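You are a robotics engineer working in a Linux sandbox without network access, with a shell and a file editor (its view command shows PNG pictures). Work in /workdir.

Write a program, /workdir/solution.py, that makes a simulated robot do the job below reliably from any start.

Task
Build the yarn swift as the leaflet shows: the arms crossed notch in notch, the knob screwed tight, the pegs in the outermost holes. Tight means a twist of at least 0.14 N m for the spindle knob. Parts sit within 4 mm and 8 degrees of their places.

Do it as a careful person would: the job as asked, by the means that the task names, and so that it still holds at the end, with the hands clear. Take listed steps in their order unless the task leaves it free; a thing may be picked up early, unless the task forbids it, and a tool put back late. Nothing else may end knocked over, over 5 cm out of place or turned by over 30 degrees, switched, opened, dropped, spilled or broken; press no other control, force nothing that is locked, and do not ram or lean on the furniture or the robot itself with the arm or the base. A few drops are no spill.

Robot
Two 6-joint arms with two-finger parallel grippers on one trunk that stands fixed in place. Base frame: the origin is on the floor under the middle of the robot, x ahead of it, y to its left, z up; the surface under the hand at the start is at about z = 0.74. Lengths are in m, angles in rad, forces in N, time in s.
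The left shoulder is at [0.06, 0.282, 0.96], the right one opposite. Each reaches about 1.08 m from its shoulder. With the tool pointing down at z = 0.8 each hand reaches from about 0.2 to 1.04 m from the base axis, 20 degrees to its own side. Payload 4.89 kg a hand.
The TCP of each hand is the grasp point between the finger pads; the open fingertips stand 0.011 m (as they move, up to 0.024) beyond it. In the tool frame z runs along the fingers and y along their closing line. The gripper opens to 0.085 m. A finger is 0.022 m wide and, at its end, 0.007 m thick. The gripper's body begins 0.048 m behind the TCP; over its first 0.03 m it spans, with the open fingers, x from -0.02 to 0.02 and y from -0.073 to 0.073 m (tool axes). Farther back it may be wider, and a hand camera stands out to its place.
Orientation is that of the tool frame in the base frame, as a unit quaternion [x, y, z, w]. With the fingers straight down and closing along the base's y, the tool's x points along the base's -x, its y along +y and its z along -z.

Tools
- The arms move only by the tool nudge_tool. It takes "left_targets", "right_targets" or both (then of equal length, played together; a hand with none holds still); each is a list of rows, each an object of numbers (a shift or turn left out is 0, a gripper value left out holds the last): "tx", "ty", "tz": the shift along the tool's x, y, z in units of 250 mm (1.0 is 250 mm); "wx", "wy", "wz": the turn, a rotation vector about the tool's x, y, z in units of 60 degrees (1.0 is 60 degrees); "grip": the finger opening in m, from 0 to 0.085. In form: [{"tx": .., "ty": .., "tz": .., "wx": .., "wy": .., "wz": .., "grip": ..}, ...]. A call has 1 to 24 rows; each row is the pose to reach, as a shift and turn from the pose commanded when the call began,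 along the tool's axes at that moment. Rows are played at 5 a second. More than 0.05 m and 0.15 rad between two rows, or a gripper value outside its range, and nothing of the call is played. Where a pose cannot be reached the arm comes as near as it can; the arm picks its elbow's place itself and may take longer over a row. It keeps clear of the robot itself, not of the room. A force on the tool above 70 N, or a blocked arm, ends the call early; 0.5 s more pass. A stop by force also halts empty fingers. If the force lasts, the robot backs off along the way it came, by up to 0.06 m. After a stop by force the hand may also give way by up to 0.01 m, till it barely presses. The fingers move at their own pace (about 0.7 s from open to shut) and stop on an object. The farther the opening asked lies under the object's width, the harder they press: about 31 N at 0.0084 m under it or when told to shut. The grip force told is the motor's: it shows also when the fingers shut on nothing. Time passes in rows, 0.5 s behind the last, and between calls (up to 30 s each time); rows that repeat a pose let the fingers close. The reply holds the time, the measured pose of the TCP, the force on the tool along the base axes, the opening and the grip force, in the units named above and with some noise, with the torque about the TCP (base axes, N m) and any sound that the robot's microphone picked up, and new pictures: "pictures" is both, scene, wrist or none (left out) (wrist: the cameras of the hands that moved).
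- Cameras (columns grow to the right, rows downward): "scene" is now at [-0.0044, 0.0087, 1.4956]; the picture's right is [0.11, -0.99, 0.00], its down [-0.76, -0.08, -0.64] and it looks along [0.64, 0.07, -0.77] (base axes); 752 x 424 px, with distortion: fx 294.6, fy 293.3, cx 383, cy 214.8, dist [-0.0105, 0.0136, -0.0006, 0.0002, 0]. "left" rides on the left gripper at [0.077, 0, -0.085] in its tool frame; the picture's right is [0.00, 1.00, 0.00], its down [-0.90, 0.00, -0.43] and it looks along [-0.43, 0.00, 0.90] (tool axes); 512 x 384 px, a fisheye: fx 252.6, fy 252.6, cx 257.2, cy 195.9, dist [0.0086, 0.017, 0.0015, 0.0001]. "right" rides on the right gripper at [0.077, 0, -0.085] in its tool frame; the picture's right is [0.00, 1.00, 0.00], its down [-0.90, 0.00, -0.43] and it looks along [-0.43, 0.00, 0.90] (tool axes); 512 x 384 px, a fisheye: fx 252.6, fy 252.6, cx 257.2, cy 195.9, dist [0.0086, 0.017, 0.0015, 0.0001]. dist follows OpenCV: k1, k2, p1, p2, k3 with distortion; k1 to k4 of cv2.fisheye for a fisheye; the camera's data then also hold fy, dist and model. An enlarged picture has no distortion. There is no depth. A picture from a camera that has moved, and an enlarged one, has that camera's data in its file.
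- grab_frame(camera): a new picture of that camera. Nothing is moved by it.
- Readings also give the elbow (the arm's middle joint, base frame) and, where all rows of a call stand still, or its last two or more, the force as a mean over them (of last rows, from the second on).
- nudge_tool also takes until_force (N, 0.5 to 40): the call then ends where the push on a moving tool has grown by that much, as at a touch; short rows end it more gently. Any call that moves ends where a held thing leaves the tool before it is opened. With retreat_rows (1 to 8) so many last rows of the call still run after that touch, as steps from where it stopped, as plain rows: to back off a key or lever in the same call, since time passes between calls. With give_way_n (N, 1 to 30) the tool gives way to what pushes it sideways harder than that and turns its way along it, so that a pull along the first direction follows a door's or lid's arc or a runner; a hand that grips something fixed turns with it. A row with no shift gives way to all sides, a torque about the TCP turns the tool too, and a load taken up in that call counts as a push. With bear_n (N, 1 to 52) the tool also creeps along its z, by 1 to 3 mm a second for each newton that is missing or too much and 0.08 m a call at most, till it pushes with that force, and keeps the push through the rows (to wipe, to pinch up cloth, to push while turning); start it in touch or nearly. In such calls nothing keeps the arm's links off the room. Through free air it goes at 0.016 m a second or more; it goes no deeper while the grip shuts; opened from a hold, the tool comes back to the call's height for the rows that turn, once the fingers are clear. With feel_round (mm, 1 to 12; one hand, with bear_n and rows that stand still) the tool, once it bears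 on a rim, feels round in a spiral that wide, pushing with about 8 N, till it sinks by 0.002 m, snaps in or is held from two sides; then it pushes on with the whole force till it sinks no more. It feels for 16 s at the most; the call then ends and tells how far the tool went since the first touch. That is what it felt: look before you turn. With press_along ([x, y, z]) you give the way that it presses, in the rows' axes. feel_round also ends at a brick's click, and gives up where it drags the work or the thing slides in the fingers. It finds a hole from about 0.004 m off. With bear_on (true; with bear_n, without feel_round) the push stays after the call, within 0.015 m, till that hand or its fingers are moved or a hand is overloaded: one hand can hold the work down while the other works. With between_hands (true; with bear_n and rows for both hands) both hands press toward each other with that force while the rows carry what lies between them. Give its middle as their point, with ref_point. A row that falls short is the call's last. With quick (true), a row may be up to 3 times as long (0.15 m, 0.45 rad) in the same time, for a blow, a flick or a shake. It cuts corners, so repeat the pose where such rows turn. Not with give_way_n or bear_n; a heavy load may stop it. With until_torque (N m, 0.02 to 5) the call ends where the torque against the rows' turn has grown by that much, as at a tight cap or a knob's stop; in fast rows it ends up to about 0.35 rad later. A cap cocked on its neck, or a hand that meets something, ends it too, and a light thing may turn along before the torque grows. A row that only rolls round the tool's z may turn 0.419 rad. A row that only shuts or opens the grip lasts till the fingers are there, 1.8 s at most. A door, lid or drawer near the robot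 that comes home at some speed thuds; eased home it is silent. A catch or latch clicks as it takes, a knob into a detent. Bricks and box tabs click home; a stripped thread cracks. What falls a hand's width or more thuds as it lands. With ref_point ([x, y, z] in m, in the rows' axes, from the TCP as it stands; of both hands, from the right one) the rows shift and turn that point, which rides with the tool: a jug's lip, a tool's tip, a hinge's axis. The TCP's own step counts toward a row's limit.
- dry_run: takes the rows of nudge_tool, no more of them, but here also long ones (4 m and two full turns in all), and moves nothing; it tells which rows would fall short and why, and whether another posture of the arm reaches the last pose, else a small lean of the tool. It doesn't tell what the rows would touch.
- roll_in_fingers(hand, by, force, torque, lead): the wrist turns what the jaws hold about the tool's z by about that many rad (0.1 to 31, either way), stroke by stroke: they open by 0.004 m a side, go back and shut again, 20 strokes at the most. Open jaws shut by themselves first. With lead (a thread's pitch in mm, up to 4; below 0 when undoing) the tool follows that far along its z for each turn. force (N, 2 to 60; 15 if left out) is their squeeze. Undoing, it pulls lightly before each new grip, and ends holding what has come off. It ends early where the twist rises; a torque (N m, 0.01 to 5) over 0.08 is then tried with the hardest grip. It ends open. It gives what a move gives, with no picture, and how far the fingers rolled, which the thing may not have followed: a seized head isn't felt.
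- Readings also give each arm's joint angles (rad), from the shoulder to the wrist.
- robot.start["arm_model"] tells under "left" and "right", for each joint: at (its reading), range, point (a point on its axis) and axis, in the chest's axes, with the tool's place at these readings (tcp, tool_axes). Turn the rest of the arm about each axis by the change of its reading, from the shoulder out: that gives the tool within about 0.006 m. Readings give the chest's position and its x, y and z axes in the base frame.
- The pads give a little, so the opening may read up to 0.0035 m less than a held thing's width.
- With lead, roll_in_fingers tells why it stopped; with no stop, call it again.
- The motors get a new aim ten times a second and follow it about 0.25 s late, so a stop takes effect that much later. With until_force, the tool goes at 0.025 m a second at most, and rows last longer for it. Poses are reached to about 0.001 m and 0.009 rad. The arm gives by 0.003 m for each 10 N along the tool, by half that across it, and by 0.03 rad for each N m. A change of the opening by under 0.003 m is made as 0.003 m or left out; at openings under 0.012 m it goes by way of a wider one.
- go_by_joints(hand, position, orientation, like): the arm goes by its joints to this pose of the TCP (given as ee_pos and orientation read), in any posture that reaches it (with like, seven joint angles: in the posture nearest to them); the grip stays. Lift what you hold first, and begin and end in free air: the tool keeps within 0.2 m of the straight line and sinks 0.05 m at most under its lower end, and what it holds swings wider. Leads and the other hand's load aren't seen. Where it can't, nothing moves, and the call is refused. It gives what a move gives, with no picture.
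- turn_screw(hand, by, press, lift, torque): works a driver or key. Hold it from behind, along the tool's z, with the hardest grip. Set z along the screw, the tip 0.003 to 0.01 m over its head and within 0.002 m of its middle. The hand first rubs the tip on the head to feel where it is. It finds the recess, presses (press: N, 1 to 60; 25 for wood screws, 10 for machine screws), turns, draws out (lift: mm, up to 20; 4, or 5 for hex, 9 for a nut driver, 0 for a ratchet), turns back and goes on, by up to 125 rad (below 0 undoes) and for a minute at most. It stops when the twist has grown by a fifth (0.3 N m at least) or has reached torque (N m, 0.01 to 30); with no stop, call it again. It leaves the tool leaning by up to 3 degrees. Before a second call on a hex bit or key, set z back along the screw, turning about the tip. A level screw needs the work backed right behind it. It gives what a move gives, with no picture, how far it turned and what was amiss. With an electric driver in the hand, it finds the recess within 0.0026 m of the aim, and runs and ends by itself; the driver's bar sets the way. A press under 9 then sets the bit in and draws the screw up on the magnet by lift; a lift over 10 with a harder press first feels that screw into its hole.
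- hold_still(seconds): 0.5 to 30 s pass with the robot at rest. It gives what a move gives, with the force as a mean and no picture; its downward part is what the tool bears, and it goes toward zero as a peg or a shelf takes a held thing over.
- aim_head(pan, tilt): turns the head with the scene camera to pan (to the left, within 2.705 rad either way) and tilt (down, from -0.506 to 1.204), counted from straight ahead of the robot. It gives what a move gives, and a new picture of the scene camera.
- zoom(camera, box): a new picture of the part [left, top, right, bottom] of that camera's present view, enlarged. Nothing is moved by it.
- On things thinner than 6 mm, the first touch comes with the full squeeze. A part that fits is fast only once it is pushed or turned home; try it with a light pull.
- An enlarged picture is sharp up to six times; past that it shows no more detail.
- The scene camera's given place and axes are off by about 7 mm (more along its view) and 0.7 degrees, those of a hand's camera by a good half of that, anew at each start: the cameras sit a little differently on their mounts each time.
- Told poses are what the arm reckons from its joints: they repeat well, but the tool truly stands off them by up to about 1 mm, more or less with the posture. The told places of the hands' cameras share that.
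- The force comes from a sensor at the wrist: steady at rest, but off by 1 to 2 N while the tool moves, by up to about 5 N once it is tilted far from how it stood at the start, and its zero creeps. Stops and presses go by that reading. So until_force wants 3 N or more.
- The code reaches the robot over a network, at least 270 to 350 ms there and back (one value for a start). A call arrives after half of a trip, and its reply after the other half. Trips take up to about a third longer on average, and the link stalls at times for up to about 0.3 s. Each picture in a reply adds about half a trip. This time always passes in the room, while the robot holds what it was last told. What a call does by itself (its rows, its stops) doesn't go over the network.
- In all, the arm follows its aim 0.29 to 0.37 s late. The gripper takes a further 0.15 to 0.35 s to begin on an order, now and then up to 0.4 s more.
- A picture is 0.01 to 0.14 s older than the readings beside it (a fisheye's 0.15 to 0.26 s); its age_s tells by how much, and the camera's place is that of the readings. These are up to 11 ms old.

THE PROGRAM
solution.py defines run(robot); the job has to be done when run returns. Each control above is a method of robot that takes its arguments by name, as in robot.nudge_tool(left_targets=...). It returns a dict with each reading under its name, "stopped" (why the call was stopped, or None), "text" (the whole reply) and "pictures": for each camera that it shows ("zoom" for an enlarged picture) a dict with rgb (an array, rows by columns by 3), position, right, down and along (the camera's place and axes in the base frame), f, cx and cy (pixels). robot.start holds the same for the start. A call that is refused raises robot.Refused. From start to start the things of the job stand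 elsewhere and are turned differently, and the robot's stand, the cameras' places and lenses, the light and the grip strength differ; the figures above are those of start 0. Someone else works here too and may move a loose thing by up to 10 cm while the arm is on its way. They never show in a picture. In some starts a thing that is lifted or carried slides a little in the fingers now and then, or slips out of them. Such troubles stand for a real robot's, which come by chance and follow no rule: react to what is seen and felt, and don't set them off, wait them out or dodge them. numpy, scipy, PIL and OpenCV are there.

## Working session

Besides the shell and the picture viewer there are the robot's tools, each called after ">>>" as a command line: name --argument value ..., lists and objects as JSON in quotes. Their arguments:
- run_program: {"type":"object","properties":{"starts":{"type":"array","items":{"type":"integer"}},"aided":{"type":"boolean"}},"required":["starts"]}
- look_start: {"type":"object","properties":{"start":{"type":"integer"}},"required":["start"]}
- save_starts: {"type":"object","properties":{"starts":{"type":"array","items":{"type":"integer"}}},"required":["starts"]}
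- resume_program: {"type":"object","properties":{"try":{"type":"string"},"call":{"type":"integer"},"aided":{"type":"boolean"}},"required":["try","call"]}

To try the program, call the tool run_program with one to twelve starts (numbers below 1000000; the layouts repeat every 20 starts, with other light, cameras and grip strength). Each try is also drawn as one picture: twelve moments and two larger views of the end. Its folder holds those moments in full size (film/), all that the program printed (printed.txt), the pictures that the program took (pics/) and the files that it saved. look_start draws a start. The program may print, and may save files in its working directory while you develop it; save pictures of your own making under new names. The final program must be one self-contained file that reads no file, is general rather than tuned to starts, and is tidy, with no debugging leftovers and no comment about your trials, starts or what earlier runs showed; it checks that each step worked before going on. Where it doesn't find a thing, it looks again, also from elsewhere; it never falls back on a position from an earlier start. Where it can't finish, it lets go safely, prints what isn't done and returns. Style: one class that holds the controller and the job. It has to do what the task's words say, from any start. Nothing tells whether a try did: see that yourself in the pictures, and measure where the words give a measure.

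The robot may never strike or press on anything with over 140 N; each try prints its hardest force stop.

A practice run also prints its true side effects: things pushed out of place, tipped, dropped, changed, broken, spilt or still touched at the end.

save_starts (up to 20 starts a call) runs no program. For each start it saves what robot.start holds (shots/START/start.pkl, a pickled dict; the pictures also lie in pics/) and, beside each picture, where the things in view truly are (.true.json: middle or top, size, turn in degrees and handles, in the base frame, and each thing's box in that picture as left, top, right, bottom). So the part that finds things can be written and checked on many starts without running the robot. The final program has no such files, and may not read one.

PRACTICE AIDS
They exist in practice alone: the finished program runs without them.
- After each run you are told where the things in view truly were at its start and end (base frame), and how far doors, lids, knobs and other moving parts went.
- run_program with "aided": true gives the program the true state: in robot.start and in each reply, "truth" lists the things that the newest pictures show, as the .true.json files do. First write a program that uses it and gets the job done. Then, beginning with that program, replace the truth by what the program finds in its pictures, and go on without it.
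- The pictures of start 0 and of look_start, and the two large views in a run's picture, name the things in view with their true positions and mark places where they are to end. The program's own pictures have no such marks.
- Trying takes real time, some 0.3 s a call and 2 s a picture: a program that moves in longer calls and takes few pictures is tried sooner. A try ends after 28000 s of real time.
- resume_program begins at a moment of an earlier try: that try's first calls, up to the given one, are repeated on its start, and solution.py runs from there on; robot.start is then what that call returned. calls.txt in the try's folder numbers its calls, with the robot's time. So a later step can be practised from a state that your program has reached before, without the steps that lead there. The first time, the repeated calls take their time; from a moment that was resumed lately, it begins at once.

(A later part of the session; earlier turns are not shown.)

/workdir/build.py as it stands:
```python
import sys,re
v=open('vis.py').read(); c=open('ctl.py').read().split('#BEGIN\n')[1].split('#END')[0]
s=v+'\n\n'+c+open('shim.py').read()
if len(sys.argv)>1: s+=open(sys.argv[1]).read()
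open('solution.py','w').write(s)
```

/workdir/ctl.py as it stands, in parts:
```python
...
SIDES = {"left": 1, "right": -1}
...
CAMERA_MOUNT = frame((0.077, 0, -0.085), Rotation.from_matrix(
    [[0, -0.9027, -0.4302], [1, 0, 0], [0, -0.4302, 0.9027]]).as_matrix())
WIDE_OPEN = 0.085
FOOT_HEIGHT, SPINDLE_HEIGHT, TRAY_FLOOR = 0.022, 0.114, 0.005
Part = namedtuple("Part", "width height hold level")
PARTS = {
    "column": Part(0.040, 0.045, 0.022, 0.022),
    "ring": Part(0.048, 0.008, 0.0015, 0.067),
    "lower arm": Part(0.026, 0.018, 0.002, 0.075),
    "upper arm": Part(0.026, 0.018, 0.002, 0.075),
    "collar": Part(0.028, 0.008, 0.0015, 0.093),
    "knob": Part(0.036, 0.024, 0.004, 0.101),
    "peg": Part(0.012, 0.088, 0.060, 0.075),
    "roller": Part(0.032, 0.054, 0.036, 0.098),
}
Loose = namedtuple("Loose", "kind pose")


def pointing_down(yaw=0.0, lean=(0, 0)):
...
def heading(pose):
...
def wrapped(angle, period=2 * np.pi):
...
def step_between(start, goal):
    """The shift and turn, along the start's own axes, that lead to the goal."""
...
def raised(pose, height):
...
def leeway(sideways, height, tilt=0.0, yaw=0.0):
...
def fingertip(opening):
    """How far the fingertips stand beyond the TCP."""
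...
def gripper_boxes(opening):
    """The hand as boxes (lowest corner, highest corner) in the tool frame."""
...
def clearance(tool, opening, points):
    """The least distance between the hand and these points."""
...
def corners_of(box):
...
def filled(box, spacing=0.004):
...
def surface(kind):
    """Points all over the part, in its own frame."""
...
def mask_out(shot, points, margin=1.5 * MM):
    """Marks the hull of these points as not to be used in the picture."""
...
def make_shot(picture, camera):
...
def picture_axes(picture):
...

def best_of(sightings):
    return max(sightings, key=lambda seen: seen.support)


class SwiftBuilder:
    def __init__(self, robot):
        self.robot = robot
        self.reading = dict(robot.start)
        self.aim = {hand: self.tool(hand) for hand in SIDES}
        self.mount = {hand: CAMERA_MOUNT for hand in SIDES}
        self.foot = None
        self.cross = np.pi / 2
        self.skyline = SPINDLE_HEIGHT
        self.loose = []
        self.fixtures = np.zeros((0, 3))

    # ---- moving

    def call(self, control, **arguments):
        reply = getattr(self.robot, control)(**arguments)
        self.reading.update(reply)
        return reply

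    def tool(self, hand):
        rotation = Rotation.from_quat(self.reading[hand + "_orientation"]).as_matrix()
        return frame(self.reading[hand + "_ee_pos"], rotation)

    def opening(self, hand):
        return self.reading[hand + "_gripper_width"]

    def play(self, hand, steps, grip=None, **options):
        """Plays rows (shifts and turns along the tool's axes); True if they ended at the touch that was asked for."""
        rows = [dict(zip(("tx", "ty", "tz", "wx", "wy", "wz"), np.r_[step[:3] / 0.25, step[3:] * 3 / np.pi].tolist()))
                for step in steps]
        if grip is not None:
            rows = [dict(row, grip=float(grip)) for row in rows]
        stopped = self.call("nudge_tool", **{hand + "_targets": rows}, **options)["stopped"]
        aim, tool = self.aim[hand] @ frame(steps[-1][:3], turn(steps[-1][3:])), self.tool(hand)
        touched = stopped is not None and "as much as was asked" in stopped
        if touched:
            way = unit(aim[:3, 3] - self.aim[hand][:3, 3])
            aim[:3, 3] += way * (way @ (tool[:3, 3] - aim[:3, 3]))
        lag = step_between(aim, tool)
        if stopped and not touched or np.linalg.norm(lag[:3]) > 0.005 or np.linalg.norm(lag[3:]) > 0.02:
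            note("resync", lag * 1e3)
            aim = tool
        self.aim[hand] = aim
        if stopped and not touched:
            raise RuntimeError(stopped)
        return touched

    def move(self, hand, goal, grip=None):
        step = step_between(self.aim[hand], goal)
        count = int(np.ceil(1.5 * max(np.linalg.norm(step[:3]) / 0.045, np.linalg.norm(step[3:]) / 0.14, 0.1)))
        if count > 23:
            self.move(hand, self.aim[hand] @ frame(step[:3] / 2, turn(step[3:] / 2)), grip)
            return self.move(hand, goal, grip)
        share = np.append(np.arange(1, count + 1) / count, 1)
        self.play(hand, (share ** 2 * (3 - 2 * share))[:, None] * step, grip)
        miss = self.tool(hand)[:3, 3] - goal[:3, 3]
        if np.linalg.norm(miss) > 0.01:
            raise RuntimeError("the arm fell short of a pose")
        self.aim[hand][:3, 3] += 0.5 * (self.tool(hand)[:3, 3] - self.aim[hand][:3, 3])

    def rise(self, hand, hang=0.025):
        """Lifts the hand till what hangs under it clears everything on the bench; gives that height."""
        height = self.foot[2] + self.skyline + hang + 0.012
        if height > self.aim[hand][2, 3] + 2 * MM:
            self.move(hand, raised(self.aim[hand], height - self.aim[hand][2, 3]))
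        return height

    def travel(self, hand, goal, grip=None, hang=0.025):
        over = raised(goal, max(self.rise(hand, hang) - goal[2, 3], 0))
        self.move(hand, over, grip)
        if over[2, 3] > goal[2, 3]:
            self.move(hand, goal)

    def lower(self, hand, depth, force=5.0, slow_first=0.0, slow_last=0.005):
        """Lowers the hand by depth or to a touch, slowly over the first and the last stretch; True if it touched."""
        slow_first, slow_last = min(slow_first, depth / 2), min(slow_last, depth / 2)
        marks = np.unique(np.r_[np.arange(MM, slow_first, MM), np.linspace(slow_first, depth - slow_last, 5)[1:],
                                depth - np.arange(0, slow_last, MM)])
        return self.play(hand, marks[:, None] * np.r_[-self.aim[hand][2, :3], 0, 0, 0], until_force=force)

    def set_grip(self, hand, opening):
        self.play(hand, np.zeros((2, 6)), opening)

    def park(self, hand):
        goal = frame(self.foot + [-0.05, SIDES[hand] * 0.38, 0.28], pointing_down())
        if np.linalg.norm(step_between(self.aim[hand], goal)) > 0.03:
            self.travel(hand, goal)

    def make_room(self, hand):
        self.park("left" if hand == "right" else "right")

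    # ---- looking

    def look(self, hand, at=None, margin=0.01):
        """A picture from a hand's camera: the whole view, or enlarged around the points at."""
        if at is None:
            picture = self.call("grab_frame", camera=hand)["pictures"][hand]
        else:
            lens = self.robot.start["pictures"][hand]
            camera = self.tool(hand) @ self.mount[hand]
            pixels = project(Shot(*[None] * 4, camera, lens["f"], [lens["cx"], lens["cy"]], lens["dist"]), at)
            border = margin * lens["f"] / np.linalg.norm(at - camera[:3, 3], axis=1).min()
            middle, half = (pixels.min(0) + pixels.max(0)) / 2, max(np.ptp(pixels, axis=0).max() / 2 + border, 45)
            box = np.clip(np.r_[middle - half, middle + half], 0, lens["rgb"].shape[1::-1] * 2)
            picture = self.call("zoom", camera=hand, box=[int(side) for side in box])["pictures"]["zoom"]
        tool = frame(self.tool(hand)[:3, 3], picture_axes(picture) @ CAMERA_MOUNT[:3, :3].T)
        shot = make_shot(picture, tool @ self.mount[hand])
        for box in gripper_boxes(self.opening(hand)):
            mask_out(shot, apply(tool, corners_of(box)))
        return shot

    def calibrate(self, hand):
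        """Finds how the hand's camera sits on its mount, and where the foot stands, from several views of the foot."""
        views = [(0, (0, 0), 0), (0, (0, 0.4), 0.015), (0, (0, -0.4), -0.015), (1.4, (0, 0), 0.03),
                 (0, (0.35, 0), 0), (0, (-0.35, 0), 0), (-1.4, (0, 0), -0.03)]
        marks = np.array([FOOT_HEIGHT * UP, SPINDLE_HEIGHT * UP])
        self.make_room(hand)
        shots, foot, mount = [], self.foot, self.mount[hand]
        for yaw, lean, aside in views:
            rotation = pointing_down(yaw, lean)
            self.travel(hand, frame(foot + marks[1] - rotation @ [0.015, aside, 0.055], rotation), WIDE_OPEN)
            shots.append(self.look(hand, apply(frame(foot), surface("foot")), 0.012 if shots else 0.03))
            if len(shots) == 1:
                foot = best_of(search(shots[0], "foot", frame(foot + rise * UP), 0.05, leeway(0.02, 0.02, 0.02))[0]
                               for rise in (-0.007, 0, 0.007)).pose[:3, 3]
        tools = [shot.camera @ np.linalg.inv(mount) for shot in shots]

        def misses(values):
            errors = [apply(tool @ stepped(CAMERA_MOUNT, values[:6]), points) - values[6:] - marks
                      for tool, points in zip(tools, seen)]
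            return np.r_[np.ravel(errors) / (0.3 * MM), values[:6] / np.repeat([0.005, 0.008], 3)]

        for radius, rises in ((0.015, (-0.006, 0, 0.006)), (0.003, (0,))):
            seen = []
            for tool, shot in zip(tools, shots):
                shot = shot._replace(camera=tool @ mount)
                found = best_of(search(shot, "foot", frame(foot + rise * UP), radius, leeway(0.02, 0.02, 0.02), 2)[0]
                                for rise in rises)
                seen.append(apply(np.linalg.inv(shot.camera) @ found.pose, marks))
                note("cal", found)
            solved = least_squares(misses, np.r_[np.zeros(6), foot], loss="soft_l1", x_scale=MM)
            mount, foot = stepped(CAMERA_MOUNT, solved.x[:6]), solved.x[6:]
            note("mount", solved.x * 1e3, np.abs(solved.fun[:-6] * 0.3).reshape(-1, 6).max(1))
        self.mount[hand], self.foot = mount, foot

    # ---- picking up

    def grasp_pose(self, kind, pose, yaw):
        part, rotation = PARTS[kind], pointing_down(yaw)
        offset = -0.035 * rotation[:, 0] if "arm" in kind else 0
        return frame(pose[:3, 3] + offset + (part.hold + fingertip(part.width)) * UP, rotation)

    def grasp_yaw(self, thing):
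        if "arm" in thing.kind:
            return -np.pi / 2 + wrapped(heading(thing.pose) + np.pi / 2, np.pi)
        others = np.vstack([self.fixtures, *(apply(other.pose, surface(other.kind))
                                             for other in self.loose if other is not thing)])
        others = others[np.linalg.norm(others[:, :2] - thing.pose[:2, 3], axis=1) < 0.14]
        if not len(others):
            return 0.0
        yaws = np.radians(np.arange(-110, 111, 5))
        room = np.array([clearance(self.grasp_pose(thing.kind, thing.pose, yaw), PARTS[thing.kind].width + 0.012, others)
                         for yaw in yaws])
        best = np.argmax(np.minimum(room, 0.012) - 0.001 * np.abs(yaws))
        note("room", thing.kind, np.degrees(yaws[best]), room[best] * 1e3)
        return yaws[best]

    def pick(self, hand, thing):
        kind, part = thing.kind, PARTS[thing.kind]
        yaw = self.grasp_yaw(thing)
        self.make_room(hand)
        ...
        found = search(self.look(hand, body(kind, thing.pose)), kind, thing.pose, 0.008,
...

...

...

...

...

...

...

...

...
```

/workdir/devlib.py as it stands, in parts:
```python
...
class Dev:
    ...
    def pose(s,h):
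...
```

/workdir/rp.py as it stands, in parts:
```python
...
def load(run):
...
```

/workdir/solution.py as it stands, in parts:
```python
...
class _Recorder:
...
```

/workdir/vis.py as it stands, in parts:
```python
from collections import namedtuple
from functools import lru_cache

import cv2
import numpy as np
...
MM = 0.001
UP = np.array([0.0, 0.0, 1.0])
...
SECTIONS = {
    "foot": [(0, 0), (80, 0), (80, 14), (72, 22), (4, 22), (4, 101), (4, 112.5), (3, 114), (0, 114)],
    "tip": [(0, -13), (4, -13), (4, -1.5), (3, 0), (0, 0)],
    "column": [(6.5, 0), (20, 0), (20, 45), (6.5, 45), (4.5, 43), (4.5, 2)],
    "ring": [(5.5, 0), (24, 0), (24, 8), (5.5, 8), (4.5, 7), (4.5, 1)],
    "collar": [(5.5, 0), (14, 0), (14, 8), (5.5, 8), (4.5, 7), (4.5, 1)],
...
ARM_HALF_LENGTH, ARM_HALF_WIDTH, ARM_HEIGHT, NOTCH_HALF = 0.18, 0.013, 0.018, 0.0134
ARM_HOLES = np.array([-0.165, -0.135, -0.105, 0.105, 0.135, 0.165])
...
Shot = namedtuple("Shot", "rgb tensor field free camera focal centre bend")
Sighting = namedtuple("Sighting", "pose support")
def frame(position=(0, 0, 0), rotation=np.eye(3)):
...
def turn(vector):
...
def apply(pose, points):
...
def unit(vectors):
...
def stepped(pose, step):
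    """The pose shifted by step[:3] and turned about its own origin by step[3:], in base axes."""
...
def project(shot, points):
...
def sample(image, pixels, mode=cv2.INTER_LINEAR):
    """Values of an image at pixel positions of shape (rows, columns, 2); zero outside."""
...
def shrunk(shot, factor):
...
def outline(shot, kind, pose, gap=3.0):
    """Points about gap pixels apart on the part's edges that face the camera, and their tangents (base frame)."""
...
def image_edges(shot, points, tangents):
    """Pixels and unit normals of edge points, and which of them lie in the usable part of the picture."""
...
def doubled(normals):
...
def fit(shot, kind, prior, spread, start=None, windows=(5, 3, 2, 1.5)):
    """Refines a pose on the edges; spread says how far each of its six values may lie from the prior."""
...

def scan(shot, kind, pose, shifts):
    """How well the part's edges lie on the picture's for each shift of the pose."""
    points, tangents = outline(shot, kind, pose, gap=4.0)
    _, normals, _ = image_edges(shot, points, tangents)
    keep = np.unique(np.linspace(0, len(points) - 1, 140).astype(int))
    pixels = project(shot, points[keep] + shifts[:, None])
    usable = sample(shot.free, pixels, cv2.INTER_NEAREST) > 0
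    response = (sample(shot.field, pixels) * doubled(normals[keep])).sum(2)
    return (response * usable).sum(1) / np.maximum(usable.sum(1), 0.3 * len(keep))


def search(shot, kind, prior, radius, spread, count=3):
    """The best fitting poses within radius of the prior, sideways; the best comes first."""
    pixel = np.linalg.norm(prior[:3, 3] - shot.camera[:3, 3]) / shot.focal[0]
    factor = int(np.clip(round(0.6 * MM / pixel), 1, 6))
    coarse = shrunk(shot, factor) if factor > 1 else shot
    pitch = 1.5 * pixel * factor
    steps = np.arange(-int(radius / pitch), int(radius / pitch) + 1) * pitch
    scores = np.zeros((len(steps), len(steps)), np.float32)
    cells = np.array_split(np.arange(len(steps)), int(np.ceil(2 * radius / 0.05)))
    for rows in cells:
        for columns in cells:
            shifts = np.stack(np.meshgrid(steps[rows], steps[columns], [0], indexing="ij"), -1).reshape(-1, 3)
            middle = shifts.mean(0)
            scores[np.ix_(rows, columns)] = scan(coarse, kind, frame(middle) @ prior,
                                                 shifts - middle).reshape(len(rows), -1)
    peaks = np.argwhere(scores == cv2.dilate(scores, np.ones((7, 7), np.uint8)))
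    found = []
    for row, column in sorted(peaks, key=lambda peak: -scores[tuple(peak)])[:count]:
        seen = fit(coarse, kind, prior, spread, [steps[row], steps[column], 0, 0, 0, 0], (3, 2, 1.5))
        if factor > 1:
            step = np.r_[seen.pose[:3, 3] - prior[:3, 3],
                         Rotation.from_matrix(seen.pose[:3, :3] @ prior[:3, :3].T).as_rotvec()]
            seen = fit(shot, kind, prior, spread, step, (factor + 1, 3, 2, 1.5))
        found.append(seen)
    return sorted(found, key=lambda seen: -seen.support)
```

```bash
cd /workdir; python3 - <<'E'
s=open('vis.py').read()
old=s[s.index("def scan(shot"):]
new='''def scan(shot, kind, pose, shifts):
    """How well the part's edges lie on the picture's for each shift of the pose."""
    points, tangents = outline(shot, kind, pose, gap=4.0)
    _, normals, _ = image_edges(shot, points, tangents)
    keep = np.unique(np.linspace(0, len(points) - 1, 110).astype(int))
    pixels = project(shot, points[keep] + shifts[:, None])
    usable = sample(shot.free, pixels, cv2.INTER_NEAREST) > 0
    response = np.einsum("spk,pk->sp", sample(shot.field, pixels), doubled(normals[keep]))
    return (response * usable).sum(1) / np.maximum(usable.sum(1), 0.4 * len(keep))


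def peaks(shot, kind, prior, radius, count):
    """The sideways shifts of the prior, up to radius, at which the part's edges lie best on the picture's."""
    pitch = 1.5 * np.linalg.norm(prior[:3, 3] - shot.camera[:3, 3]) / shot.focal[0]
    steps = np.arange(-int(radius / pitch), int(radius / pitch) + 1) * pitch
    scores = np.zeros((len(steps), len(steps)), np.float32)
    cells = np.array_split(np.arange(len(steps)), int(np.ceil(2 * radius / 0.05)))
    for rows in cells:
        for columns in cells:
            shifts = np.stack(np.meshgrid(steps[rows], steps[columns], [0], indexing="ij"), -1).reshape(-1, 3)
            middle = shifts.mean(0)
            scores[np.ix_(rows, columns)] = scan(shot, kind, frame(middle) @ prior,
                                                 shifts - middle).reshape(len(rows), -1)
    tops = np.argwhere(scores == cv2.dilate(scores, np.ones((7, 7), np.uint8)))
    return np.array([[*steps[top], 0] for top in sorted(tops, key=lambda top: -scores[tuple(top)])[:count]])


def search(shot, kind, prior, radius, spread, count=3):
    """The best fitting poses within radius of the prior, sideways; the best comes first."""
    pixel = np.linalg.norm(prior[:3, 3] - shot.camera[:3, 3]) / shot.focal[0]
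    factor = int(np.clip(round(np.clip(radius / 100, 0.6 * MM, 1.1 * MM) / pixel), 1, 6))
    coarse = shrunk(shot, factor) if factor > 1 else shot
    found = []
    for shift in peaks(coarse, kind, prior, radius, count):
        seen = fit(coarse, kind, prior, spread, np.r_[shift, 0, 0, 0], (3, 2, 1.5))
        if factor > 1:
            step = np.r_[seen.pose[:3, 3] - prior[:3, 3],
                         Rotation.from_matrix(seen.pose[:3, :3] @ prior[:3, :3].T).as_rotvec()]
            seen = fit(shot, kind, prior, spread, step, (factor + 1, 3, 2, 1.5))
        found.append(seen)
    return sorted(found, key=lambda seen: -seen.support)


def arms_by_holes(shot, centre):
    """Rough poses of the arms around centre (a point at about the height of their tops), from their rows of holes."""
    holes = centre + peaks(shot, "hole", frame(centre), 0.3, 60)
    eye, poses = shot.camera[:3, 3], []
    for first, second in combinations(holes, 2):
        scale = 2 * ARM_HOLES[-1] / np.linalg.norm(first - second)
        row = (first + second) / 2 + ARM_HOLES[:, None] * unit(first - second) / scale
        if abs(scale - 1) < 0.09 and np.sum(np.linalg.norm(row[:, None] - holes, axis=2).min(1) < 0.0035) >= 5:
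            middle = eye + scale * (row.mean(0) - eye) - ARM_HEIGHT * UP
            poses.append(frame(middle, turn(np.arctan2(*(first - second)[1::-1]) * UP)))
    return poses
'''
s=s.replace(old,new)
s=s.replace("from functools import lru_cache\n","from functools import lru_cache\nfrom itertools import combinations\n")
s=s.replace('''    "column": [''','''    "hole": [(0, 0), (4.3, 0)],
    "column": [''')
open('vis.py','w').write(s)
E
cat > t5.py <<'E'
import pickle,json,time,os,dbg
from ctl import *
np.set_printoptions(precision=2,suppress=True,linewidth=170)
from PIL import Image
import glob
for f in sorted(glob.glob('runs/00[2-4]*/pics/*_left.json')+glob.glob('runs/00[2-4]*/pics/*_right.json')):
    j=json.load(open(f)); print(f,j['position'],j['along'])
E
python3 t5.py | head -70
```

```text
runs/002_start0/pics/000_left.json [0.5365, 0.2853, 1.1663] [0.4294, 0.0007, -0.9032]
runs/002_start0/pics/000_right.json [0.4638, -0.1482, 1.2006] [0.4292, 0.0008, -0.9032]
runs/003_start0/pics/000_left.json [0.5365, 0.2853, 1.1663] [0.4294, 0.0007, -0.9032]
runs/003_start0/pics/000_right.json [0.4638, -0.1482, 1.2006] [0.4292, 0.0008, -0.9032]
runs/003_start0/pics/003_left.json [0.4073, 0.0857, 1.0338] [0.4294, 0.0009, -0.9031]
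runs/003_start0/pics/006_left.json [0.4458, 0.0189, 1.0336] [0.2147, 0.3736, -0.9024]
runs/003_start0/pics/009_left.json [0.5227, 0.0188, 1.0338] [-0.2176, 0.3733, -0.9019]
runs/003_start0/pics/013_left.json [0.4455, 0.1517, 1.0337] [0.2144, -0.373, -0.9027]
runs/003_start0/pics/015_left.json [0.5227, 0.1521, 1.0338] [-0.2185, -0.3726, -0.902]
runs/003_start0/pics/019_left.json [0.4403, 0.0854, 1.025] [0.0979, 0.0016, -0.9952]
runs/003_start0/pics/021_left.json [0.3829, 0.0859, 0.9725] [0.7136, -0.0004, -0.7006]
runs/003_start0/pics/024_left.json [0.4065, 0.1852, 0.9639] [0.4322, 0.0006, -0.9018]
runs/003_start0/pics/026_left.json [0.4068, -0.0146, 0.9637] [0.4324, 0.0005, -0.9017]
runs/003_start0/pics/028_left.json [0.4062, 0.0858, 0.8936] [0.4327, 0.0001, -0.9015]
runs/003_start0/pics/036_left.json [0.5833, 0.0867, 0.9686] [0.4315, 0.0005, -0.9021]
runs/003_start0/pics/040_left.json [0.6604, 0.0097, 0.9686] [-0.0031, 0.4341, -0.9008]
runs/003_start0/pics/048_left.json [0.4448, 0.4206, 0.9037] [0.4304, 0.0035, -0.9026]
runs/003_start0/pics/054_left.json [0.4645, 0.5193, 0.8835] [0.4295, -0.0004, -0.9031]
runs/003_start0/pics/060_left.json [0.5516, 0.4967, 0.9437] [0.4297, -0.0001, -0.903]
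runs/003_start0/pics/066_left.json [0.6306, 0.4806, 0.9439] [0.4295, 0.0, -0.9031]
runs/003_start0/pics/072_right.json [0.4601, -0.3322, 0.885] [0.4291, 0.0011, -0.9033]
runs/003_start0/pics/078_right.json [0.4489, -0.2719, 0.8847] [0.4288, 0.001, -0.9034]
runs/004_start0/pics/000_left.json [0.5365, 0.2853, 1.1663] [0.4294, 0.0007, -0.9032]
runs/004_start0/pics/000_right.json [0.4638, -0.1482, 1.2006] [0.4292, 0.0008, -0.9032]
runs/004_start0/pics/018_left.json [0.5835, 0.2485, 0.9837] [0.4297, 0.0009, -0.903]
runs/004_start0/pics/024_left.json [0.5834, 0.249, 0.9839] [0.4295, 0.0009, -0.9031]
runs/004_start0/pics/031_left.json [0.5835, 0.2499, 0.9834] [0.4303, -0.0032, -0.9027]
runs/004_start0/pics/037_left.json [0.5835, 0.2497, 0.9837] [0.4312, 0.0006, -0.9022]
runs/004_start0/pics/044_left.json [0.5836, 0.2488, 0.9832] [0.4313, 0.0008, -0.9021]
runs/004_start0/pics/055_left.json [0.5526, 0.4967, 0.9203] [0.4279, 0.0006, -0.9039]
runs/004_start0/pics/058_left.json [0.5527, 0.4971, 1.0335] [0.4278, 0.0011, -0.9039]
runs/004_start0/pics/078_right.json [0.449, -0.2718, 0.8585] [0.4294, 0.001, -0.9031]
runs/004_start0/pics/082_right.json [0.4487, -0.2719, 1.0351] [0.4294, 0.0012, -0.9031]
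```

```bash
cd /workdir; python3 - <<'E'
s=open('ctl.py').read()
head=s[:s.index("class SwiftBuilder:")]
head=head.replace('''Part = namedtuple("Part", "width height hold level")
PARTS = {
    "column": Part(0.040, 0.045, 0.022, 0.022),
    "ring": Part(0.048, 0.008, 0.0015, 0.067),
    "lower arm": Part(0.026, 0.018, 0.002, 0.075),
    "upper arm": Part(0.026, 0.018, 0.002, 0.075),
    "collar": Part(0.028, 0.008, 0.0015, 0.093),
    "knob": Part(0.036, 0.024, 0.004, 0.101),
    "peg": Part(0.012, 0.088, 0.060, 0.075),
    "roller": Part(0.032, 0.054, 0.036, 0.098),
}
Loose = namedtuple("Loose", "kind pose")
''','''KNOB_HOME, THREAD_LEAD, TWIST_AIM, TWIST_LEAST = 0.1015, 1.25, 0.2, 0.16
PATCH = 0.14

# hold: the fingertips' height over the part's bottom; level: that bottom's height over the bench once it is put on.
Part = namedtuple("Part", "count width height hold level")
PARTS = {
    "column": Part(1, 0.040, 0.045, 0.022, 0.022),
    "ring": Part(1, 0.048, 0.008, 0.0015, 0.067),
    "lower arm": Part(1, 0.026, 0.018, 0.002, 0.075),
    "upper arm": Part(1, 0.026, 0.018, 0.002, 0.075),
    "collar": Part(1, 0.028, 0.008, 0.0015, 0.093),
    "knob": Part(1, 0.036, 0.024, 0.004, 0.109),
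    "peg": Part(4, 0.012, 0.088, 0.060, 0.077),
    "roller": Part(4, 0.032, 0.054, 0.036, 0.099),
}
Loose = namedtuple("Loose", "kind pose support")
Held = namedtuple("Held", "hand kind grip origin")
''')
head=head.replace("FOOT_HEIGHT, SPINDLE_HEIGHT, TRAY_FLOOR = 0.022, 0.114, 0.005","WORK_MIDDLE = np.array([0.65, 0.0, 0.74])\nFOOT_HEIGHT, SPINDLE_HEIGHT, TRAY_FLOOR, SLEEPER_TOP, TENON = 0.022, 0.114, 0.005, 0.013, 0.016")
head=head.replace('''def best_of(sightings):
    return max(sightings, key=lambda seen: seen.support)
''','''def best_of(sightings):
    return max(sightings, key=lambda seen: seen.support)


def apart(first, second):
    """The distance between two points along the bench."""
    return np.hypot(*(first - second)[:2])
''')
body='''class SwiftBuilder:
    def __init__(self, robot):
        self.robot = robot
        self.troubles = (RuntimeError, robot.Refused)
        self.reading = dict(robot.start)
        self.offset = {hand: np.zeros(3) for hand in SIDES}
        self.aim = {hand: self.tool(hand) for hand in SIDES}
        self.mount = {hand: CAMERA_MOUNT for hand in SIDES}
        self.hand = "right"
        self.held = None
        self.foot = WORK_MIDDLE
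        self.cross = -np.pi / 2
        self.skyline = SPINDLE_HEIGHT
        self.loose = []
        self.wanted = {kind: part.count for kind, part in PARTS.items()}
        self.fixtures = np.zeros((0, 3))

    # ---- moving

    def call(self, control, **arguments):
        reply = getattr(self.robot, control)(**arguments)
        self.reading.update(reply)
        return reply

    def tool(self, hand):
        rotation = Rotation.from_quat(self.reading[hand + "_orientation"]).as_matrix()
        return frame(self.reading[hand + "_ee_pos"] + self.offset[hand], rotation)

    def opening(self, hand):
        return self.reading[hand + "_gripper_width"]

    def play(self, hand, steps, grip=None, **options):
        """Plays rows (shifts and turns along the tool's axes); True if they ended at the touch that was asked for."""
        rows = [dict(zip(("tx", "ty", "tz", "wx", "wy", "wz"), np.r_[step[:3] / 0.25, step[3:] * 3 / np.pi].tolist()))
                for step in steps]
        if grip is not None:
            rows = [dict(row, grip=float(grip)) for row in rows]
        stopped = self.call("nudge_tool", **{hand + "_targets": rows}, **options)["stopped"]
        aim, tool = self.aim[hand] @ frame(steps[-1][:3], turn(steps[-1][3:])), self.tool(hand)
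        touched = stopped is not None and "as much as was asked" in stopped
        if touched:
            way = unit(aim[:3, 3] - self.aim[hand][:3, 3])
            aim[:3, 3] += way * (way @ (tool[:3, 3] - aim[:3, 3]))
        lag = step_between(aim, tool)
        if stopped and not touched or np.linalg.norm(lag[:3]) > 0.005 or np.linalg.norm(lag[3:]) > 0.02:
            note("resync", lag * 1e3, tool[:3, 3] * 1e3)
            aim = tool
        self.aim[hand] = aim
        if stopped and not touched:
            raise RuntimeError(stopped)
        if self.held and not self.holding():
            raise RuntimeError("the %s left the fingers" % self.held.kind)
        return touched

    def move(self, hand, goal, grip=None):
        step = step_between(self.aim[hand], goal)
        count = int(np.ceil(1.5 * max(np.linalg.norm(step[:3]) / 0.045, np.linalg.norm(step[3:]) / 0.14, 0.1)))
        if count > 23:
            self.move(hand, self.aim[hand] @ frame(step[:3] / 2, turn(step[3:] / 2)), grip)
            self.move(hand, goal, grip)
            return
        share = np.append(np.arange(1, count + 1) / count, 1)
        self.play(hand, (share ** 2 * (3 - 2 * share))[:, None] * step, grip)
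        if np.linalg.norm(self.tool(hand)[:3, 3] - goal[:3, 3]) > 0.01:
            raise RuntimeError("the %s arm fell short of a pose" % hand)
        self.aim[hand][:3, 3] += 0.5 * (self.tool(hand)[:3, 3] - self.aim[hand][:3, 3])

    def safe_height(self):
        """The height at which the TCP and what hangs under it clear everything on the bench."""
        hang = max(self.held.grip[2, 3], 0.025) if self.held else 0.025
        return self.foot[2] + self.skyline + hang + 0.012

    def rise(self, hand):
        lift = self.safe_height() - self.aim[hand][2, 3]
        if lift > 2 * MM:
            self.move(hand, raised(self.aim[hand], lift))

    def travel(self, hand, goal, grip=None):
        self.rise(hand)
        over = raised(goal, max(self.safe_height() - goal[2, 3], 0))
        self.move(hand, over, grip)
        if over[2, 3] > goal[2, 3]:
            self.move(hand, goal)

    def lower(self, hand, depth, slow_first=0.0, slow_last=0.005):
        """Lowers the hand by depth or to a touch, slowly over the first and the last stretch; True if it touched."""
        slow_first, slow_last = min(slow_first, depth / 2), min(slow_last, depth / 2)
        marks = np.unique(np.r_[np.arange(MM, slow_first, MM), np.linspace(slow_first, depth - slow_last, 5)[1:],
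                                depth - np.arange(0, slow_last, MM)])
        return self.play(hand, marks[:, None] * np.r_[-self.aim[hand][2, :3], 0, 0, 0], until_force=5.0)

    def set_grip(self, hand, opening):
        self.play(hand, np.zeros((2, 6)), opening)

    def park(self, hand):
        goal = frame(self.foot + [-0.05, SIDES[hand] * 0.4, 0.28], pointing_down())
        if np.linalg.norm(step_between(self.aim[hand], goal)) > 0.03:
            self.travel(hand, goal)

    def take_over(self, hand):
        """Makes this the working hand, with the other one out of its way."""
        self.park("left" if hand == "right" else "right")
        self.hand = hand
        return hand

    def hand_for(self, point):
        """The hand on the point's side of the foot; in the middle the working hand will do."""
        side = point[1] - self.foot[1]
        return self.take_over(self.hand if abs(side) < 0.1 else "left" if side > 0 else "right")

    # ---- looking

    def look(self, hand, at=None, margin=0.01):
        """A picture from a hand's camera: the whole view, or enlarged around the points at."""
        if at is None:
            picture = self.call("grab_frame", camera=hand)["pictures"][hand]
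        else:
            lens = self.robot.start["pictures"][hand]
            camera = self.tool(hand) @ self.mount[hand]
            pixels = project(Shot(*[None] * 4, camera, lens["f"], [lens["cx"], lens["cy"]], lens["dist"]), at)
            border = margin * lens["f"] / np.linalg.norm(at - camera[:3, 3], axis=1).min()
            middle, half = (pixels.min(0) + pixels.max(0)) / 2, max(np.ptp(pixels, axis=0).max() / 2 + border, 45)
            box = np.clip(np.r_[middle - half, middle + half], 0, lens["rgb"].shape[1::-1] * 2)
            picture = self.call("zoom", camera=hand, box=[int(side) for side in box])["pictures"]["zoom"]
        tool = frame(self.tool(hand)[:3, 3], picture_axes(picture) @ CAMERA_MOUNT[:3, :3].T)
        shot = make_shot(picture, tool @ self.mount[hand])
        for box in gripper_boxes(self.opening(hand)):
            mask_out(shot, apply(tool, corners_of(box)))
        return shot

    def spot_foot(self, picture):
        shot = make_shot(picture, frame(picture["position"], picture_axes(picture)))
        seen = search(shot, "foot", frame(WORK_MIDDLE), 0.35, leeway(0.3, 0.002), 4)[0]
        note("spot", seen)
        if seen.support > 0.45:
            self.foot = seen.pose[:3, 3]
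        return seen.support > 0.45

    def find_foot(self):
        """Finds the foot roughly with the head's camera, if need be with the hands aside and the head turned."""
        if self.spot_foot(self.call("grab_frame", camera="scene")["pictures"]["scene"]):
            return
        for hand in SIDES:
            self.move(hand, frame((0.5, SIDES[hand] * 0.55, 1.1), pointing_down()))
        for pan, tilt in ((0, 0.9), (0.3, 0.8), (-0.3, 0.8), (0, 1.1)):
            if self.spot_foot(self.call("aim_head", pan=pan, tilt=tilt)["pictures"]["scene"]):
                return
        raise RuntimeError("the foot is not to be seen")

    def calibrate(self, hand):
        """Finds how the hand's camera sits on its mount from several views of the foot; gives the foot's place."""
        views = [(0, (0, 0), 0), (0, (0, 0.4), 0.015), (0, (0, -0.4), -0.015), (1.4, (0, 0), 0.03),
                 (0, (0.35, 0), 0), (0, (-0.35, 0), 0), (-1.4, (0, 0), -0.03)]
        marks = np.array([FOOT_HEIGHT * UP, SPINDLE_HEIGHT * UP])
        spread, shots, foot, mount = leeway(0.02, 0.02, 0.02), [], self.foot, self.mount[hand]
        self.take_over(hand)
        for yaw, lean, aside in views:
            rotation = pointing_down(yaw, lean)
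            self.travel(hand, frame(foot + marks[1] - rotation @ [0.015, aside, 0.055], rotation), WIDE_OPEN)
            shots.append(self.look(hand, apply(frame(foot), surface("foot")), 0.012 if shots else 0.03))
            if len(shots) == 1:
                first = best_of(search(shots[0], "foot", frame(foot + rise * UP), 0.06, spread)[0]
                                for rise in np.linspace(-0.014, 0.014, 5))
                if first.support < 0.45:
                    raise RuntimeError("the foot is not where it was seen")
                foot = first.pose[:3, 3]
        tools = [shot.camera @ np.linalg.inv(mount) for shot in shots]

        def misses(values, seen):
            errors = [apply(tool @ stepped(CAMERA_MOUNT, values[:6]), points) - values[6:] - marks
                      for tool, points in zip(tools, seen)]
            return np.r_[np.ravel(errors) / (0.3 * MM), values[:6] / np.repeat([0.005, 0.008], 3)]

        for radius, rises in ((0.015, (-0.006, 0, 0.006)), (0.003, (0,))):
            sighted = []
            for tool, shot in zip(tools, shots):
                shot = shot._replace(camera=tool @ mount)
                found = best_of(search(shot, "foot", frame(foot + rise * UP), radius, spread, 2)[0] for rise in rises)
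                sighted.append(apply(np.linalg.inv(shot.camera) @ found.pose, marks))
            solved = least_squares(misses, np.r_[np.zeros(6), foot], loss="soft_l1", x_scale=MM, args=(sighted,))
            mount, foot = stepped(CAMERA_MOUNT, solved.x[:6]), solved.x[6:]
        worst = np.abs(solved.fun[:-6]).reshape(len(views), -1).max(1) * 0.3 * MM
        note("mount", solved.x * 1e3, worst * 1e3)
        if np.sum(worst > MM) > 1:
            raise RuntimeError("the views of the foot don't agree")
        self.mount[hand] = mount
        return foot

    def get_bearings(self):
        """Finds the foot, calibrates both hand cameras on it and makes both arms reckon alike."""
        self.find_foot()
        self.foot = self.calibrate("right")
        foot = self.calibrate("left")
        if np.linalg.norm(self.foot - foot) > 0.004:
            self.foot = foot
        self.offset["left"] = self.offset["left"] + self.foot - foot
        self.aim["left"][:3, 3] += self.foot - foot

    def look_down_on(self, point):
        hand = self.hand_for(point)
        self.travel(hand, frame((point[0] + 0.017, point[1], self.foot[2] + 0.255), pointing_down()), WIDE_OPEN)
        return hand

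    def find_arms(self, hand, centre):
        shot, found = self.look(hand), []
        for pose in arms_by_holes(shot, centre + (SLEEPER_TOP + ARM_HEIGHT) * UP):
            pose = fit(shot, "upper arm", pose, leeway(0.004, 0.004, 0, 0.03), windows=(2, 1.5)).pose
            if apart(pose[:3, 3], self.foot) > 0.05 and all(apart(pose[:3, 3], arm.pose[:3, 3]) > 0.02 for arm in found):
                close = self.look(hand, body("upper arm", pose), 0.015)
                both = [Loose(kind, *search(close, kind, pose, 0.004, leeway(0.003, 0.002, 0, 0.01))[0])
                        for kind in ("lower arm", "upper arm")]
                note("arm", *(Sighting(arm.pose, arm.support) for arm in both))
                found.append(best_of(both))
        return found

    def find_turned(self, hand, centre):
        shot, found = self.look(hand, centre + corners_of([(-PATCH, -PATCH, 0), (PATCH, PATCH, 0)]), 0.005), []
        for kind, count in self.wanted.items():
            if count and kind in SECTIONS:
                seen = search(shot, kind, frame(centre + TRAY_FLOOR * UP), PATCH, leeway(1, 0.004), count + 3)
                note("  seen", kind, *(each for each in seen if each.support > 0.35))
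                found += [Loose(kind, *each) for each in seen if apart(each.pose[:3, 3], self.foot) > 0.085]
        return found

    def survey(self, point, arms):
        """Looks over the bench around point for loose parts, with or without the arms; gives those it sees."""
        centre = np.r_[point[:2], self.foot[2]]
        hand = self.look_down_on(centre)
        found = self.find_turned(hand, centre) + (self.find_arms(hand, centre) if arms else [])
        seen = []
        for thing in sorted(found, key=lambda thing: -thing.support):
            if thing.support > 0.55 and all(apart(thing.pose[:3, 3], other.pose[:3, 3]) > 0.015 for other in seen):
                seen.append(thing)
        self.loose = seen + [thing for thing in self.loose
                             if all(apart(thing.pose[:3, 3], other.pose[:3, 3]) > 0.015 for other in seen)]
        return seen

    def patches(self):
        """Places from which the bench around the foot is seen piece by piece, those beside it first."""
        return [self.foot + [x, y, 0] for x, ys in ((-0.06, (0.35, -0.35)), (-0.18, (0, -0.22, -0.45, 0.22, 0.45)),
                                                    (0.04, (0.48, 0.24, 0, -0.24, -0.48))) for y in ys]

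    def missing(self):
        return [kind for kind, count in self.wanted.items() if sum(thing.kind == kind for thing in self.loose) < count]

    def take_stock(self):
        for point in self.patches():
            if self.missing():
                self.survey(point, abs(point[1] - self.foot[1]) < 0.3 and any("arm" in kind for kind in self.missing()))
        note("stock", self.missing(), *("\\n  %s %s %.2f" % (t.kind, t.pose[:3, 3] * 1e3, t.support) for t in self.loose))
        self.mark_trays()

    def mark_trays(self):
        """Notes the racks, each known by its pair of pegs, and the rims of the trays that they stand in."""
        for first, second in combinations([thing.pose[:3, 3] for thing in self.loose if thing.kind == "peg"], 2):
            if abs(apart(first, second) - 0.09) < 0.005:
                middle, along = (first + second) / 2, first - second
                rack = frame((*middle[:2], self.foot[2]), turn(np.arctan2(along[1], along[0]) * UP))
                boxes = [[(-0.08, -0.015, 0), (0.08, 0.015, 0.024)]]
                for side in (-1, 1):
                    boxes += [np.sort([(side * 0.115, -0.15, 0), (side * 0.12, 0.15, 0.023)], 0),
                              np.sort([(-0.12, side * 0.145, 0), (0.12, side * 0.15, 0.023)], 0)]
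                self.fixtures = np.vstack([self.fixtures, *(apply(rack, filled(box)) for box in boxes)])

    def forget(self, thing):
        self.loose = [other for other in self.loose if other is not thing]

    def locate(self, kind):
        """A loose part of this kind, seen just now; it is sought where it was, and then all over the bench."""
        here = self.aim[self.hand][:3, 3].copy()
        known = sorted((thing for thing in self.loose if thing.kind == kind),
                       key=lambda thing: -SIDES[self.hand] * thing.pose[1, 3])
        places = [thing.pose[:3, 3] for thing in known] or [here]
        for point in places + sorted(self.patches(), key=lambda point: apart(point, places[0])):
            seen = [thing for thing in self.survey(point, "arm" in kind) if thing.kind == kind]
            if seen:
                return min(seen, key=lambda thing: apart(thing.pose[:3, 3], point))
            self.loose = [thing for thing in self.loose if thing.kind != kind or apart(thing.pose[:3, 3], point) > 0.01]
        raise LookupError("no loose %s is to be seen" % kind)

    # ---- picking up and letting go

    def holding(self):
        return abs(self.opening(self.held.hand) + 0.0015 - PARTS[self.held.kind].width) < 0.0045

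    def grasp_pose(self, kind, pose, yaw):
        part, rotation = PARTS[kind], pointing_down(yaw)
        offset = -0.035 * rotation[:, 0] if "arm" in kind else 0
        return frame(pose[:3, 3] + offset + (part.hold + fingertip(part.width)) * UP, rotation)

    def grasp_yaw(self, thing):
        """The turn of the hand that leaves it the most room round the thing."""
        if "arm" in thing.kind:
            return -np.pi / 2 + wrapped(heading(thing.pose) + np.pi / 2, np.pi)
        others = np.vstack([self.fixtures, apply(frame(self.foot), surface("foot")),
                            *(apply(other.pose, surface(other.kind)) for other in self.loose if other is not thing)])
        others = others[np.argsort(np.linalg.norm(others[:, :2] - thing.pose[:2, 3], axis=1))[:6000]]
        yaws = np.radians(np.arange(-110, 111, 5))
        room = np.array([clearance(self.grasp_pose(thing.kind, thing.pose, yaw), PARTS[thing.kind].width + 0.012, others)
                         for yaw in yaws])
        best = np.argmax(np.minimum(room, 0.012) - 0.001 * np.abs(yaws))
        note("room", thing.kind, np.degrees(yaws[best]), room[best] * 1e3)
        return yaws[best]

    def pick(self, thing):
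        kind, part, yaw = thing.kind, PARTS[thing.kind], self.grasp_yaw(thing)
        hand, above = self.hand_for(thing.pose[:3, 3]), part.height - part.hold
        self.travel(hand, raised(self.grasp_pose(kind, thing.pose, yaw), above + 0.03), part.width + 0.012)
        found = search(self.look(hand, body(kind, thing.pose)), kind, thing.pose, 0.008,
                       leeway(0.005, 0.003, 0, 0.03 * ("arm" in kind)))[0]
        note("pick", kind, found, (found.pose[:3, 3] - thing.pose[:3, 3]) * 1e3)
        if found.support < 0.45:
            raise RuntimeError("the %s is not where it was" % kind)
        if "arm" in kind:
            yaw += wrapped(heading(found.pose) - yaw, np.pi)
        grasp = self.grasp_pose(kind, found.pose, yaw)
        self.move(hand, raised(grasp, above + 0.004))
        if self.lower(hand, self.aim[hand][2, 3] - grasp[2, 3]) and self.tool(hand)[2, 3] > grasp[2, 3] + 0.002:
            raise RuntimeError("the fingers met something beside the %s" % kind)
        self.set_grip(hand, 0)
        note("gripped", self.opening(hand), self.reading[hand + "_ft_force"], step_between(grasp, self.tool(hand)) * 1e3)
        self.held = Held(hand, kind, np.linalg.inv(self.tool(hand)) @ found.pose, found.pose)
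        if not self.holding():
            raise RuntimeError("the fingers did not shut on the %s" % kind)

    def release(self):
        hand, kind = self.held[:2]
        self.held = None
        self.set_grip(hand, min(max(PARTS[kind].width, self.opening(hand)) + 0.012, WIDE_OPEN))
        self.rise(hand)

    def let_go(self):
        """Sets a part that is still in the hand down where it came from, and lifts the hand clear."""
        if self.held and self.holding():
            hand, _, grip, origin = self.held
            try:
                self.travel(hand, raised(origin, 0.025) @ np.linalg.inv(grip))
                self.lower(hand, 0.027, slow_first=0.012)
            except self.troubles as trouble:
                print("While setting the %s down: %s" % (self.held.kind, trouble))
        if self.held:
            self.release()
        self.rise(self.hand)

    # ---- putting in place

    def seat(self, kind, end=0):
        """Where the part belongs; end counts the ends of the cross, from that of the lower arm on the right."""
        quarter = end if PARTS[kind].count > 1 else kind == "upper arm"
        pose = frame(self.foot + PARTS[kind].level * UP, turn((self.cross + quarter * np.pi / 2) * UP))
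        return pose @ frame((ARM_HOLES[-1] * (PARTS[kind].count > 1), 0, 0))

    def target(self, kind, end):
        """What the part goes onto or into: its kind, its pose, and the point of it where the part enters."""
        if kind == "peg":
            return "arm end", raised(self.seat(kind, end), TENON), np.zeros(3)
        if kind == "roller":
            return "peg", self.seat("peg", end), PARTS["peg"].height * UP
        return "tip", frame(self.foot + SPINDLE_HEIGHT * UP), np.zeros(3)

    def holding_at(self, point):
        """The tool pose that holds the part upright at point, and an arm along its seat."""
        _, kind, grip, _ = self.held
        yaw = heading(self.seat(kind)) if "arm" in kind else 0.0
        rotation = pointing_down(yaw)
        rotation = Rotation.align_vectors([UP], [rotation @ grip[:3, 2]])[0].as_matrix() @ rotation
        if "arm" in kind:
            rotation = turn(wrapped(yaw - heading(rotation @ grip[:3, :3]), np.pi) * UP) @ rotation
        return frame(point - rotation @ grip[:3, 3], rotation)

    def check_grip(self, shot):
        """Finds how the part sits in the fingers now, where it may have slid or swung."""
        hand, kind, grip, _ = self.held
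        tool = shot.camera @ np.linalg.inv(self.mount[hand])
        spread = leeway(0.003, 0.003, 0.04, 0.02 * ("arm" in kind))
        found = search(shot, kind, tool @ grip, 0.006, spread)[0]
        if found.support < 0.7:
            found = best_of([found, *(search(shot, kind, tool @ frame((0, 0, slide), turn([0, swing, 0])) @ grip, 0.012, spread, 2)[0]
                                      for slide in (0, 0.005, 0.01) for swing in np.linspace(-0.24, 0.24, 7))])
        note("in hand", kind, found, "change", step_between(grip, np.linalg.inv(tool) @ found.pose) * 1e3, "open", self.opening(hand))
        if found.support < 0.4:
            raise RuntimeError("the %s is not seen clearly in the hand" % kind)
        self.held = self.held._replace(grip=np.linalg.inv(tool) @ found.pose)
        mask_out(shot, outline(shot, kind, found.pose)[0])

    def take_aim(self, end):
        """Holds the part beside its target and sights both in one picture; gives the point where it enters."""
        hand, kind = self.held[:2]
        target_kind, target, mouth = self.target(kind, end)
        aside = self.seat(kind)[:3, 1] * 0.03 if "arm" in kind else [0.006 + PARTS[kind].width * 0.3, 0, 0]
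        self.travel(hand, self.holding_at(apply(target, mouth) + 0.02 * UP + aside))
        shot = self.look(hand, np.vstack([body(kind, self.tool(hand) @ self.held.grip), apply(target, mouth)]), 0.018)
        self.check_grip(shot)
        found = search(shot, target_kind, target, 0.008,
                       leeway(0.004, 0.0003, 0.02 * (target_kind == "peg"), 0.02 * (target_kind == "arm end")))[0]
        note("target", target_kind, found, (apply(found.pose, mouth) - apply(target, mouth)) * 1e3)
        if found.support < 0.45:
            raise RuntimeError("the place for the %s is not where it was" % kind)
        if target_kind != "tip":
            self.cross += wrapped(np.arctan2(*(found.pose[:3, 3] - self.foot)[1::-1]) - heading(target))
        elif kind == "upper arm":
            lower = fit(shot, "lower arm", self.seat("lower arm"), leeway(0.001, 0.001, 0.01, 0.05))
            note("lower", lower)
            self.cross = heading(lower.pose) if lower.support > 0.4 else self.cross
        return apply(found.pose, mouth)

    def insert(self, end):
        hand, kind = self.held[:2]
        for _ in range(3):
            point, level = self.take_aim(end) + 0.003 * UP, self.seat(kind, end)[2, 3]
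            self.move(hand, self.holding_at(point))
            self.lower(hand, point[2] - level + (MM if PARTS[kind].count > 1 else 3 * MM), 0.008, 0.007)
            short = apply(self.tool(hand), self.held.grip[:3, 3])[2] - level
            note("inserted", short * 1e3, self.reading[hand + "_ft_force"], self.reading[hand + "_torque"])
            if short < 0.0025:
                return
        raise RuntimeError("the %s does not go home" % kind)

    def sits(self, kind, seat):
        """Whether a picture shows the part in this place."""
        hand = self.hand
        if apart(self.aim[hand][:3, 3], seat[:3, 3]) > 0.05:
            self.travel(hand, frame(seat[:3, 3] + (PARTS[kind].height + 0.05) * UP, pointing_down()), WIDE_OPEN)
        found = search(self.look(hand, body(kind, seat)), kind, seat, 0.006,
                       leeway(0.003, 0.002, 0.02, 0.05 * ("arm" in kind)))[0]
        note("sits", kind, found, (found.pose[:3, 3] - seat[:3, 3]) * 1e3)
        if found.support < 0.45 or abs(found.pose[2, 3] - seat[2, 3]) > 0.003:
            return False
        if kind == "lower arm":
            self.cross = heading(found.pose)
        return True

    def find_swift(self):
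        """Looks again where the foot stands and how the cross is turned."""
        hand = self.look_down_on(self.foot)
        shot = self.look(hand)
        found = search(shot, "foot", frame(self.foot), 0.13, leeway(0.1, 0.0003))[0]
        note("foot", found)
        if found.support > 0.35 and apart(found.pose[:3, 3], self.foot) > 0.002:
            self.foot = found.pose[:3, 3]
        if not self.wanted["lower arm"]:
            kind, period = ("lower arm", np.pi) if self.wanted["upper arm"] else ("upper arm", np.pi / 2)
            seat = self.seat(kind)
            found = best_of(fit(shot, kind, seat @ frame(rotation=turn(yaw * UP)), leeway(0.002, 0.002, 0, 0.05))
                            for yaw in np.radians(np.arange(-90, 90, 2)))
            note("cross", found)
            if found.support > 0.45:
                self.cross += wrapped(heading(found.pose) - heading(seat), period)

    def put_on(self, kind, end=0):
        for _ in range(5):
            taken = None
            try:
                taken = self.locate(kind)
                self.pick(taken)
                self.insert(end)
                self.release()
            except self.troubles as trouble:
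                print("Trouble with the %s: %s" % (kind, trouble))
                note("TROUBLE")
                self.let_go()
                self.survey(self.aim[self.hand][:3, 3], "arm" in kind)
                self.find_swift()
            if self.sits(kind, self.seat(kind, end)):
                self.forget(taken)
                self.wanted[kind] -= 1
                return
        raise RuntimeError("the %s could not be put on" % kind)

    def twist(self, hand):
        """Twists the knob on by hand, little by little; gives the greatest twist that it stood."""
        rest, greatest = self.reading[hand + "_torque"][2], 0.0
        self.set_grip(hand, 0)
        for _ in range(12):
            self.play(hand, np.outer([0.01, 0.02, 0.02, 0.02], [0, 0, 0, 0, 0, 1]))
            greatest = max(greatest, self.reading[hand + "_torque"][2] - rest)
            note("twist", self.reading[hand + "_torque"][2] - rest)
            if greatest >= TWIST_AIM:
                break
        self.set_grip(hand, PARTS["knob"].width + 0.012)
        return greatest

    def tighten(self):
        hand, part = self.hand, PARTS["knob"]
        for _ in range(6):
            self.travel(hand, raised(self.grasp_pose("knob", self.seat("knob"), 0), 0.04), part.width + 0.012)
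            shot = self.look(hand, body("knob", self.seat("knob")), 0.015)
            knob = best_of(fit(shot, "knob", frame(self.foot + level * UP), leeway(0.002, 0.002, 0.02))
                           for level in np.linspace(KNOB_HOME, part.level, 4))
            note("knob", knob)
            if knob.support < 0.45:
                raise RuntimeError("the knob is not on the spindle")
            grasp = self.grasp_pose("knob", knob.pose, 0)
            self.move(hand, raised(grasp, 0.025))
            self.lower(hand, 0.025)
            for _ in range(3):
                reply = self.call("roll_in_fingers", hand=hand, by=24.0, force=15.0, torque=TWIST_AIM, lead=THREAD_LEAD)
                self.aim[hand] = self.tool(hand)
                level = knob.pose[2, 3] + self.aim[hand][2, 3] - grasp[2, 3] - self.foot[2]
                note("rolled", level * 1e3, reply["stopped"])
                if reply["stopped"] or level < KNOB_HOME - MM:
                    break
            tight = self.twist(hand) >= TWIST_LEAST
            self.rise(hand)
            if tight and self.sits("knob", frame(self.foot + KNOB_HOME * UP)):
                return
        raise RuntimeError("the knob does not get tight")

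    # ---- the job

    def prepare(self):
        for attempt in range(3):
            try:
                self.get_bearings()
                break
            except RuntimeError as trouble:
                if attempt == 2:
                    raise
                print("Looking again: %s" % trouble)
        self.take_stock()

    def put_on_ends(self, kind):
        self.find_swift()
        for end in sorted(range(4), key=lambda end: -SIDES[self.hand] * self.seat(kind, end)[1, 3]):
            self.put_on(kind, end)
            self.skyline = PARTS["peg"].level + PARTS["peg"].height

    def build(self):
        steps = [("finding the parts", self.prepare)]
        steps += [(kind, partial(self.put_on, kind)) for kind, part in PARTS.items() if part.count == 1]
        steps += [("tightening the knob", self.tighten)]
        steps += [(kind + "s", partial(self.put_on_ends, kind)) for kind in ("peg", "roller")]
        try:
            while steps:
                steps[0][1]()
                steps.pop(0)
        except (*self.troubles, LookupError) as trouble:
            print("Stopped: %s. Not done: %s." % (trouble, ", ".join(name for name, _ in steps)))
        else:
            print("The swift is built.")
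        for finish in (self.let_go, *(partial(self.park, hand) for hand in SIDES)):
            try:
                finish()
            except self.troubles as trouble:
                print("While clearing the hands: %s" % trouble)


def run(robot):
    SwiftBuilder(robot).build()
#END
def note(*a): pass
'''
open('ctl.py','w').write(head+body)
v=open('vis.py').read().replace("from functools import lru_cache\n","from functools import lru_cache, partial\n"); open('vis.py','w').write(v)
E
cat > x2.py <<'E'
def run(robot):
    rec=_Recorder(robot); b=SwiftBuilder(rec); t=_time.time()
    try:
        b.prepare()
    finally:
        _pickle.dump(rec.log, open("log.pkl", "wb"))
        print("real", round(_time.time() - t), "cpu", round(_time.process_time()))
E
python3 build.py x2.py; python3 -c "import solution"; python3 -m pyflakes solution.py 2>&1 | head
```

```text
python3.13: No module named pyflakes
```

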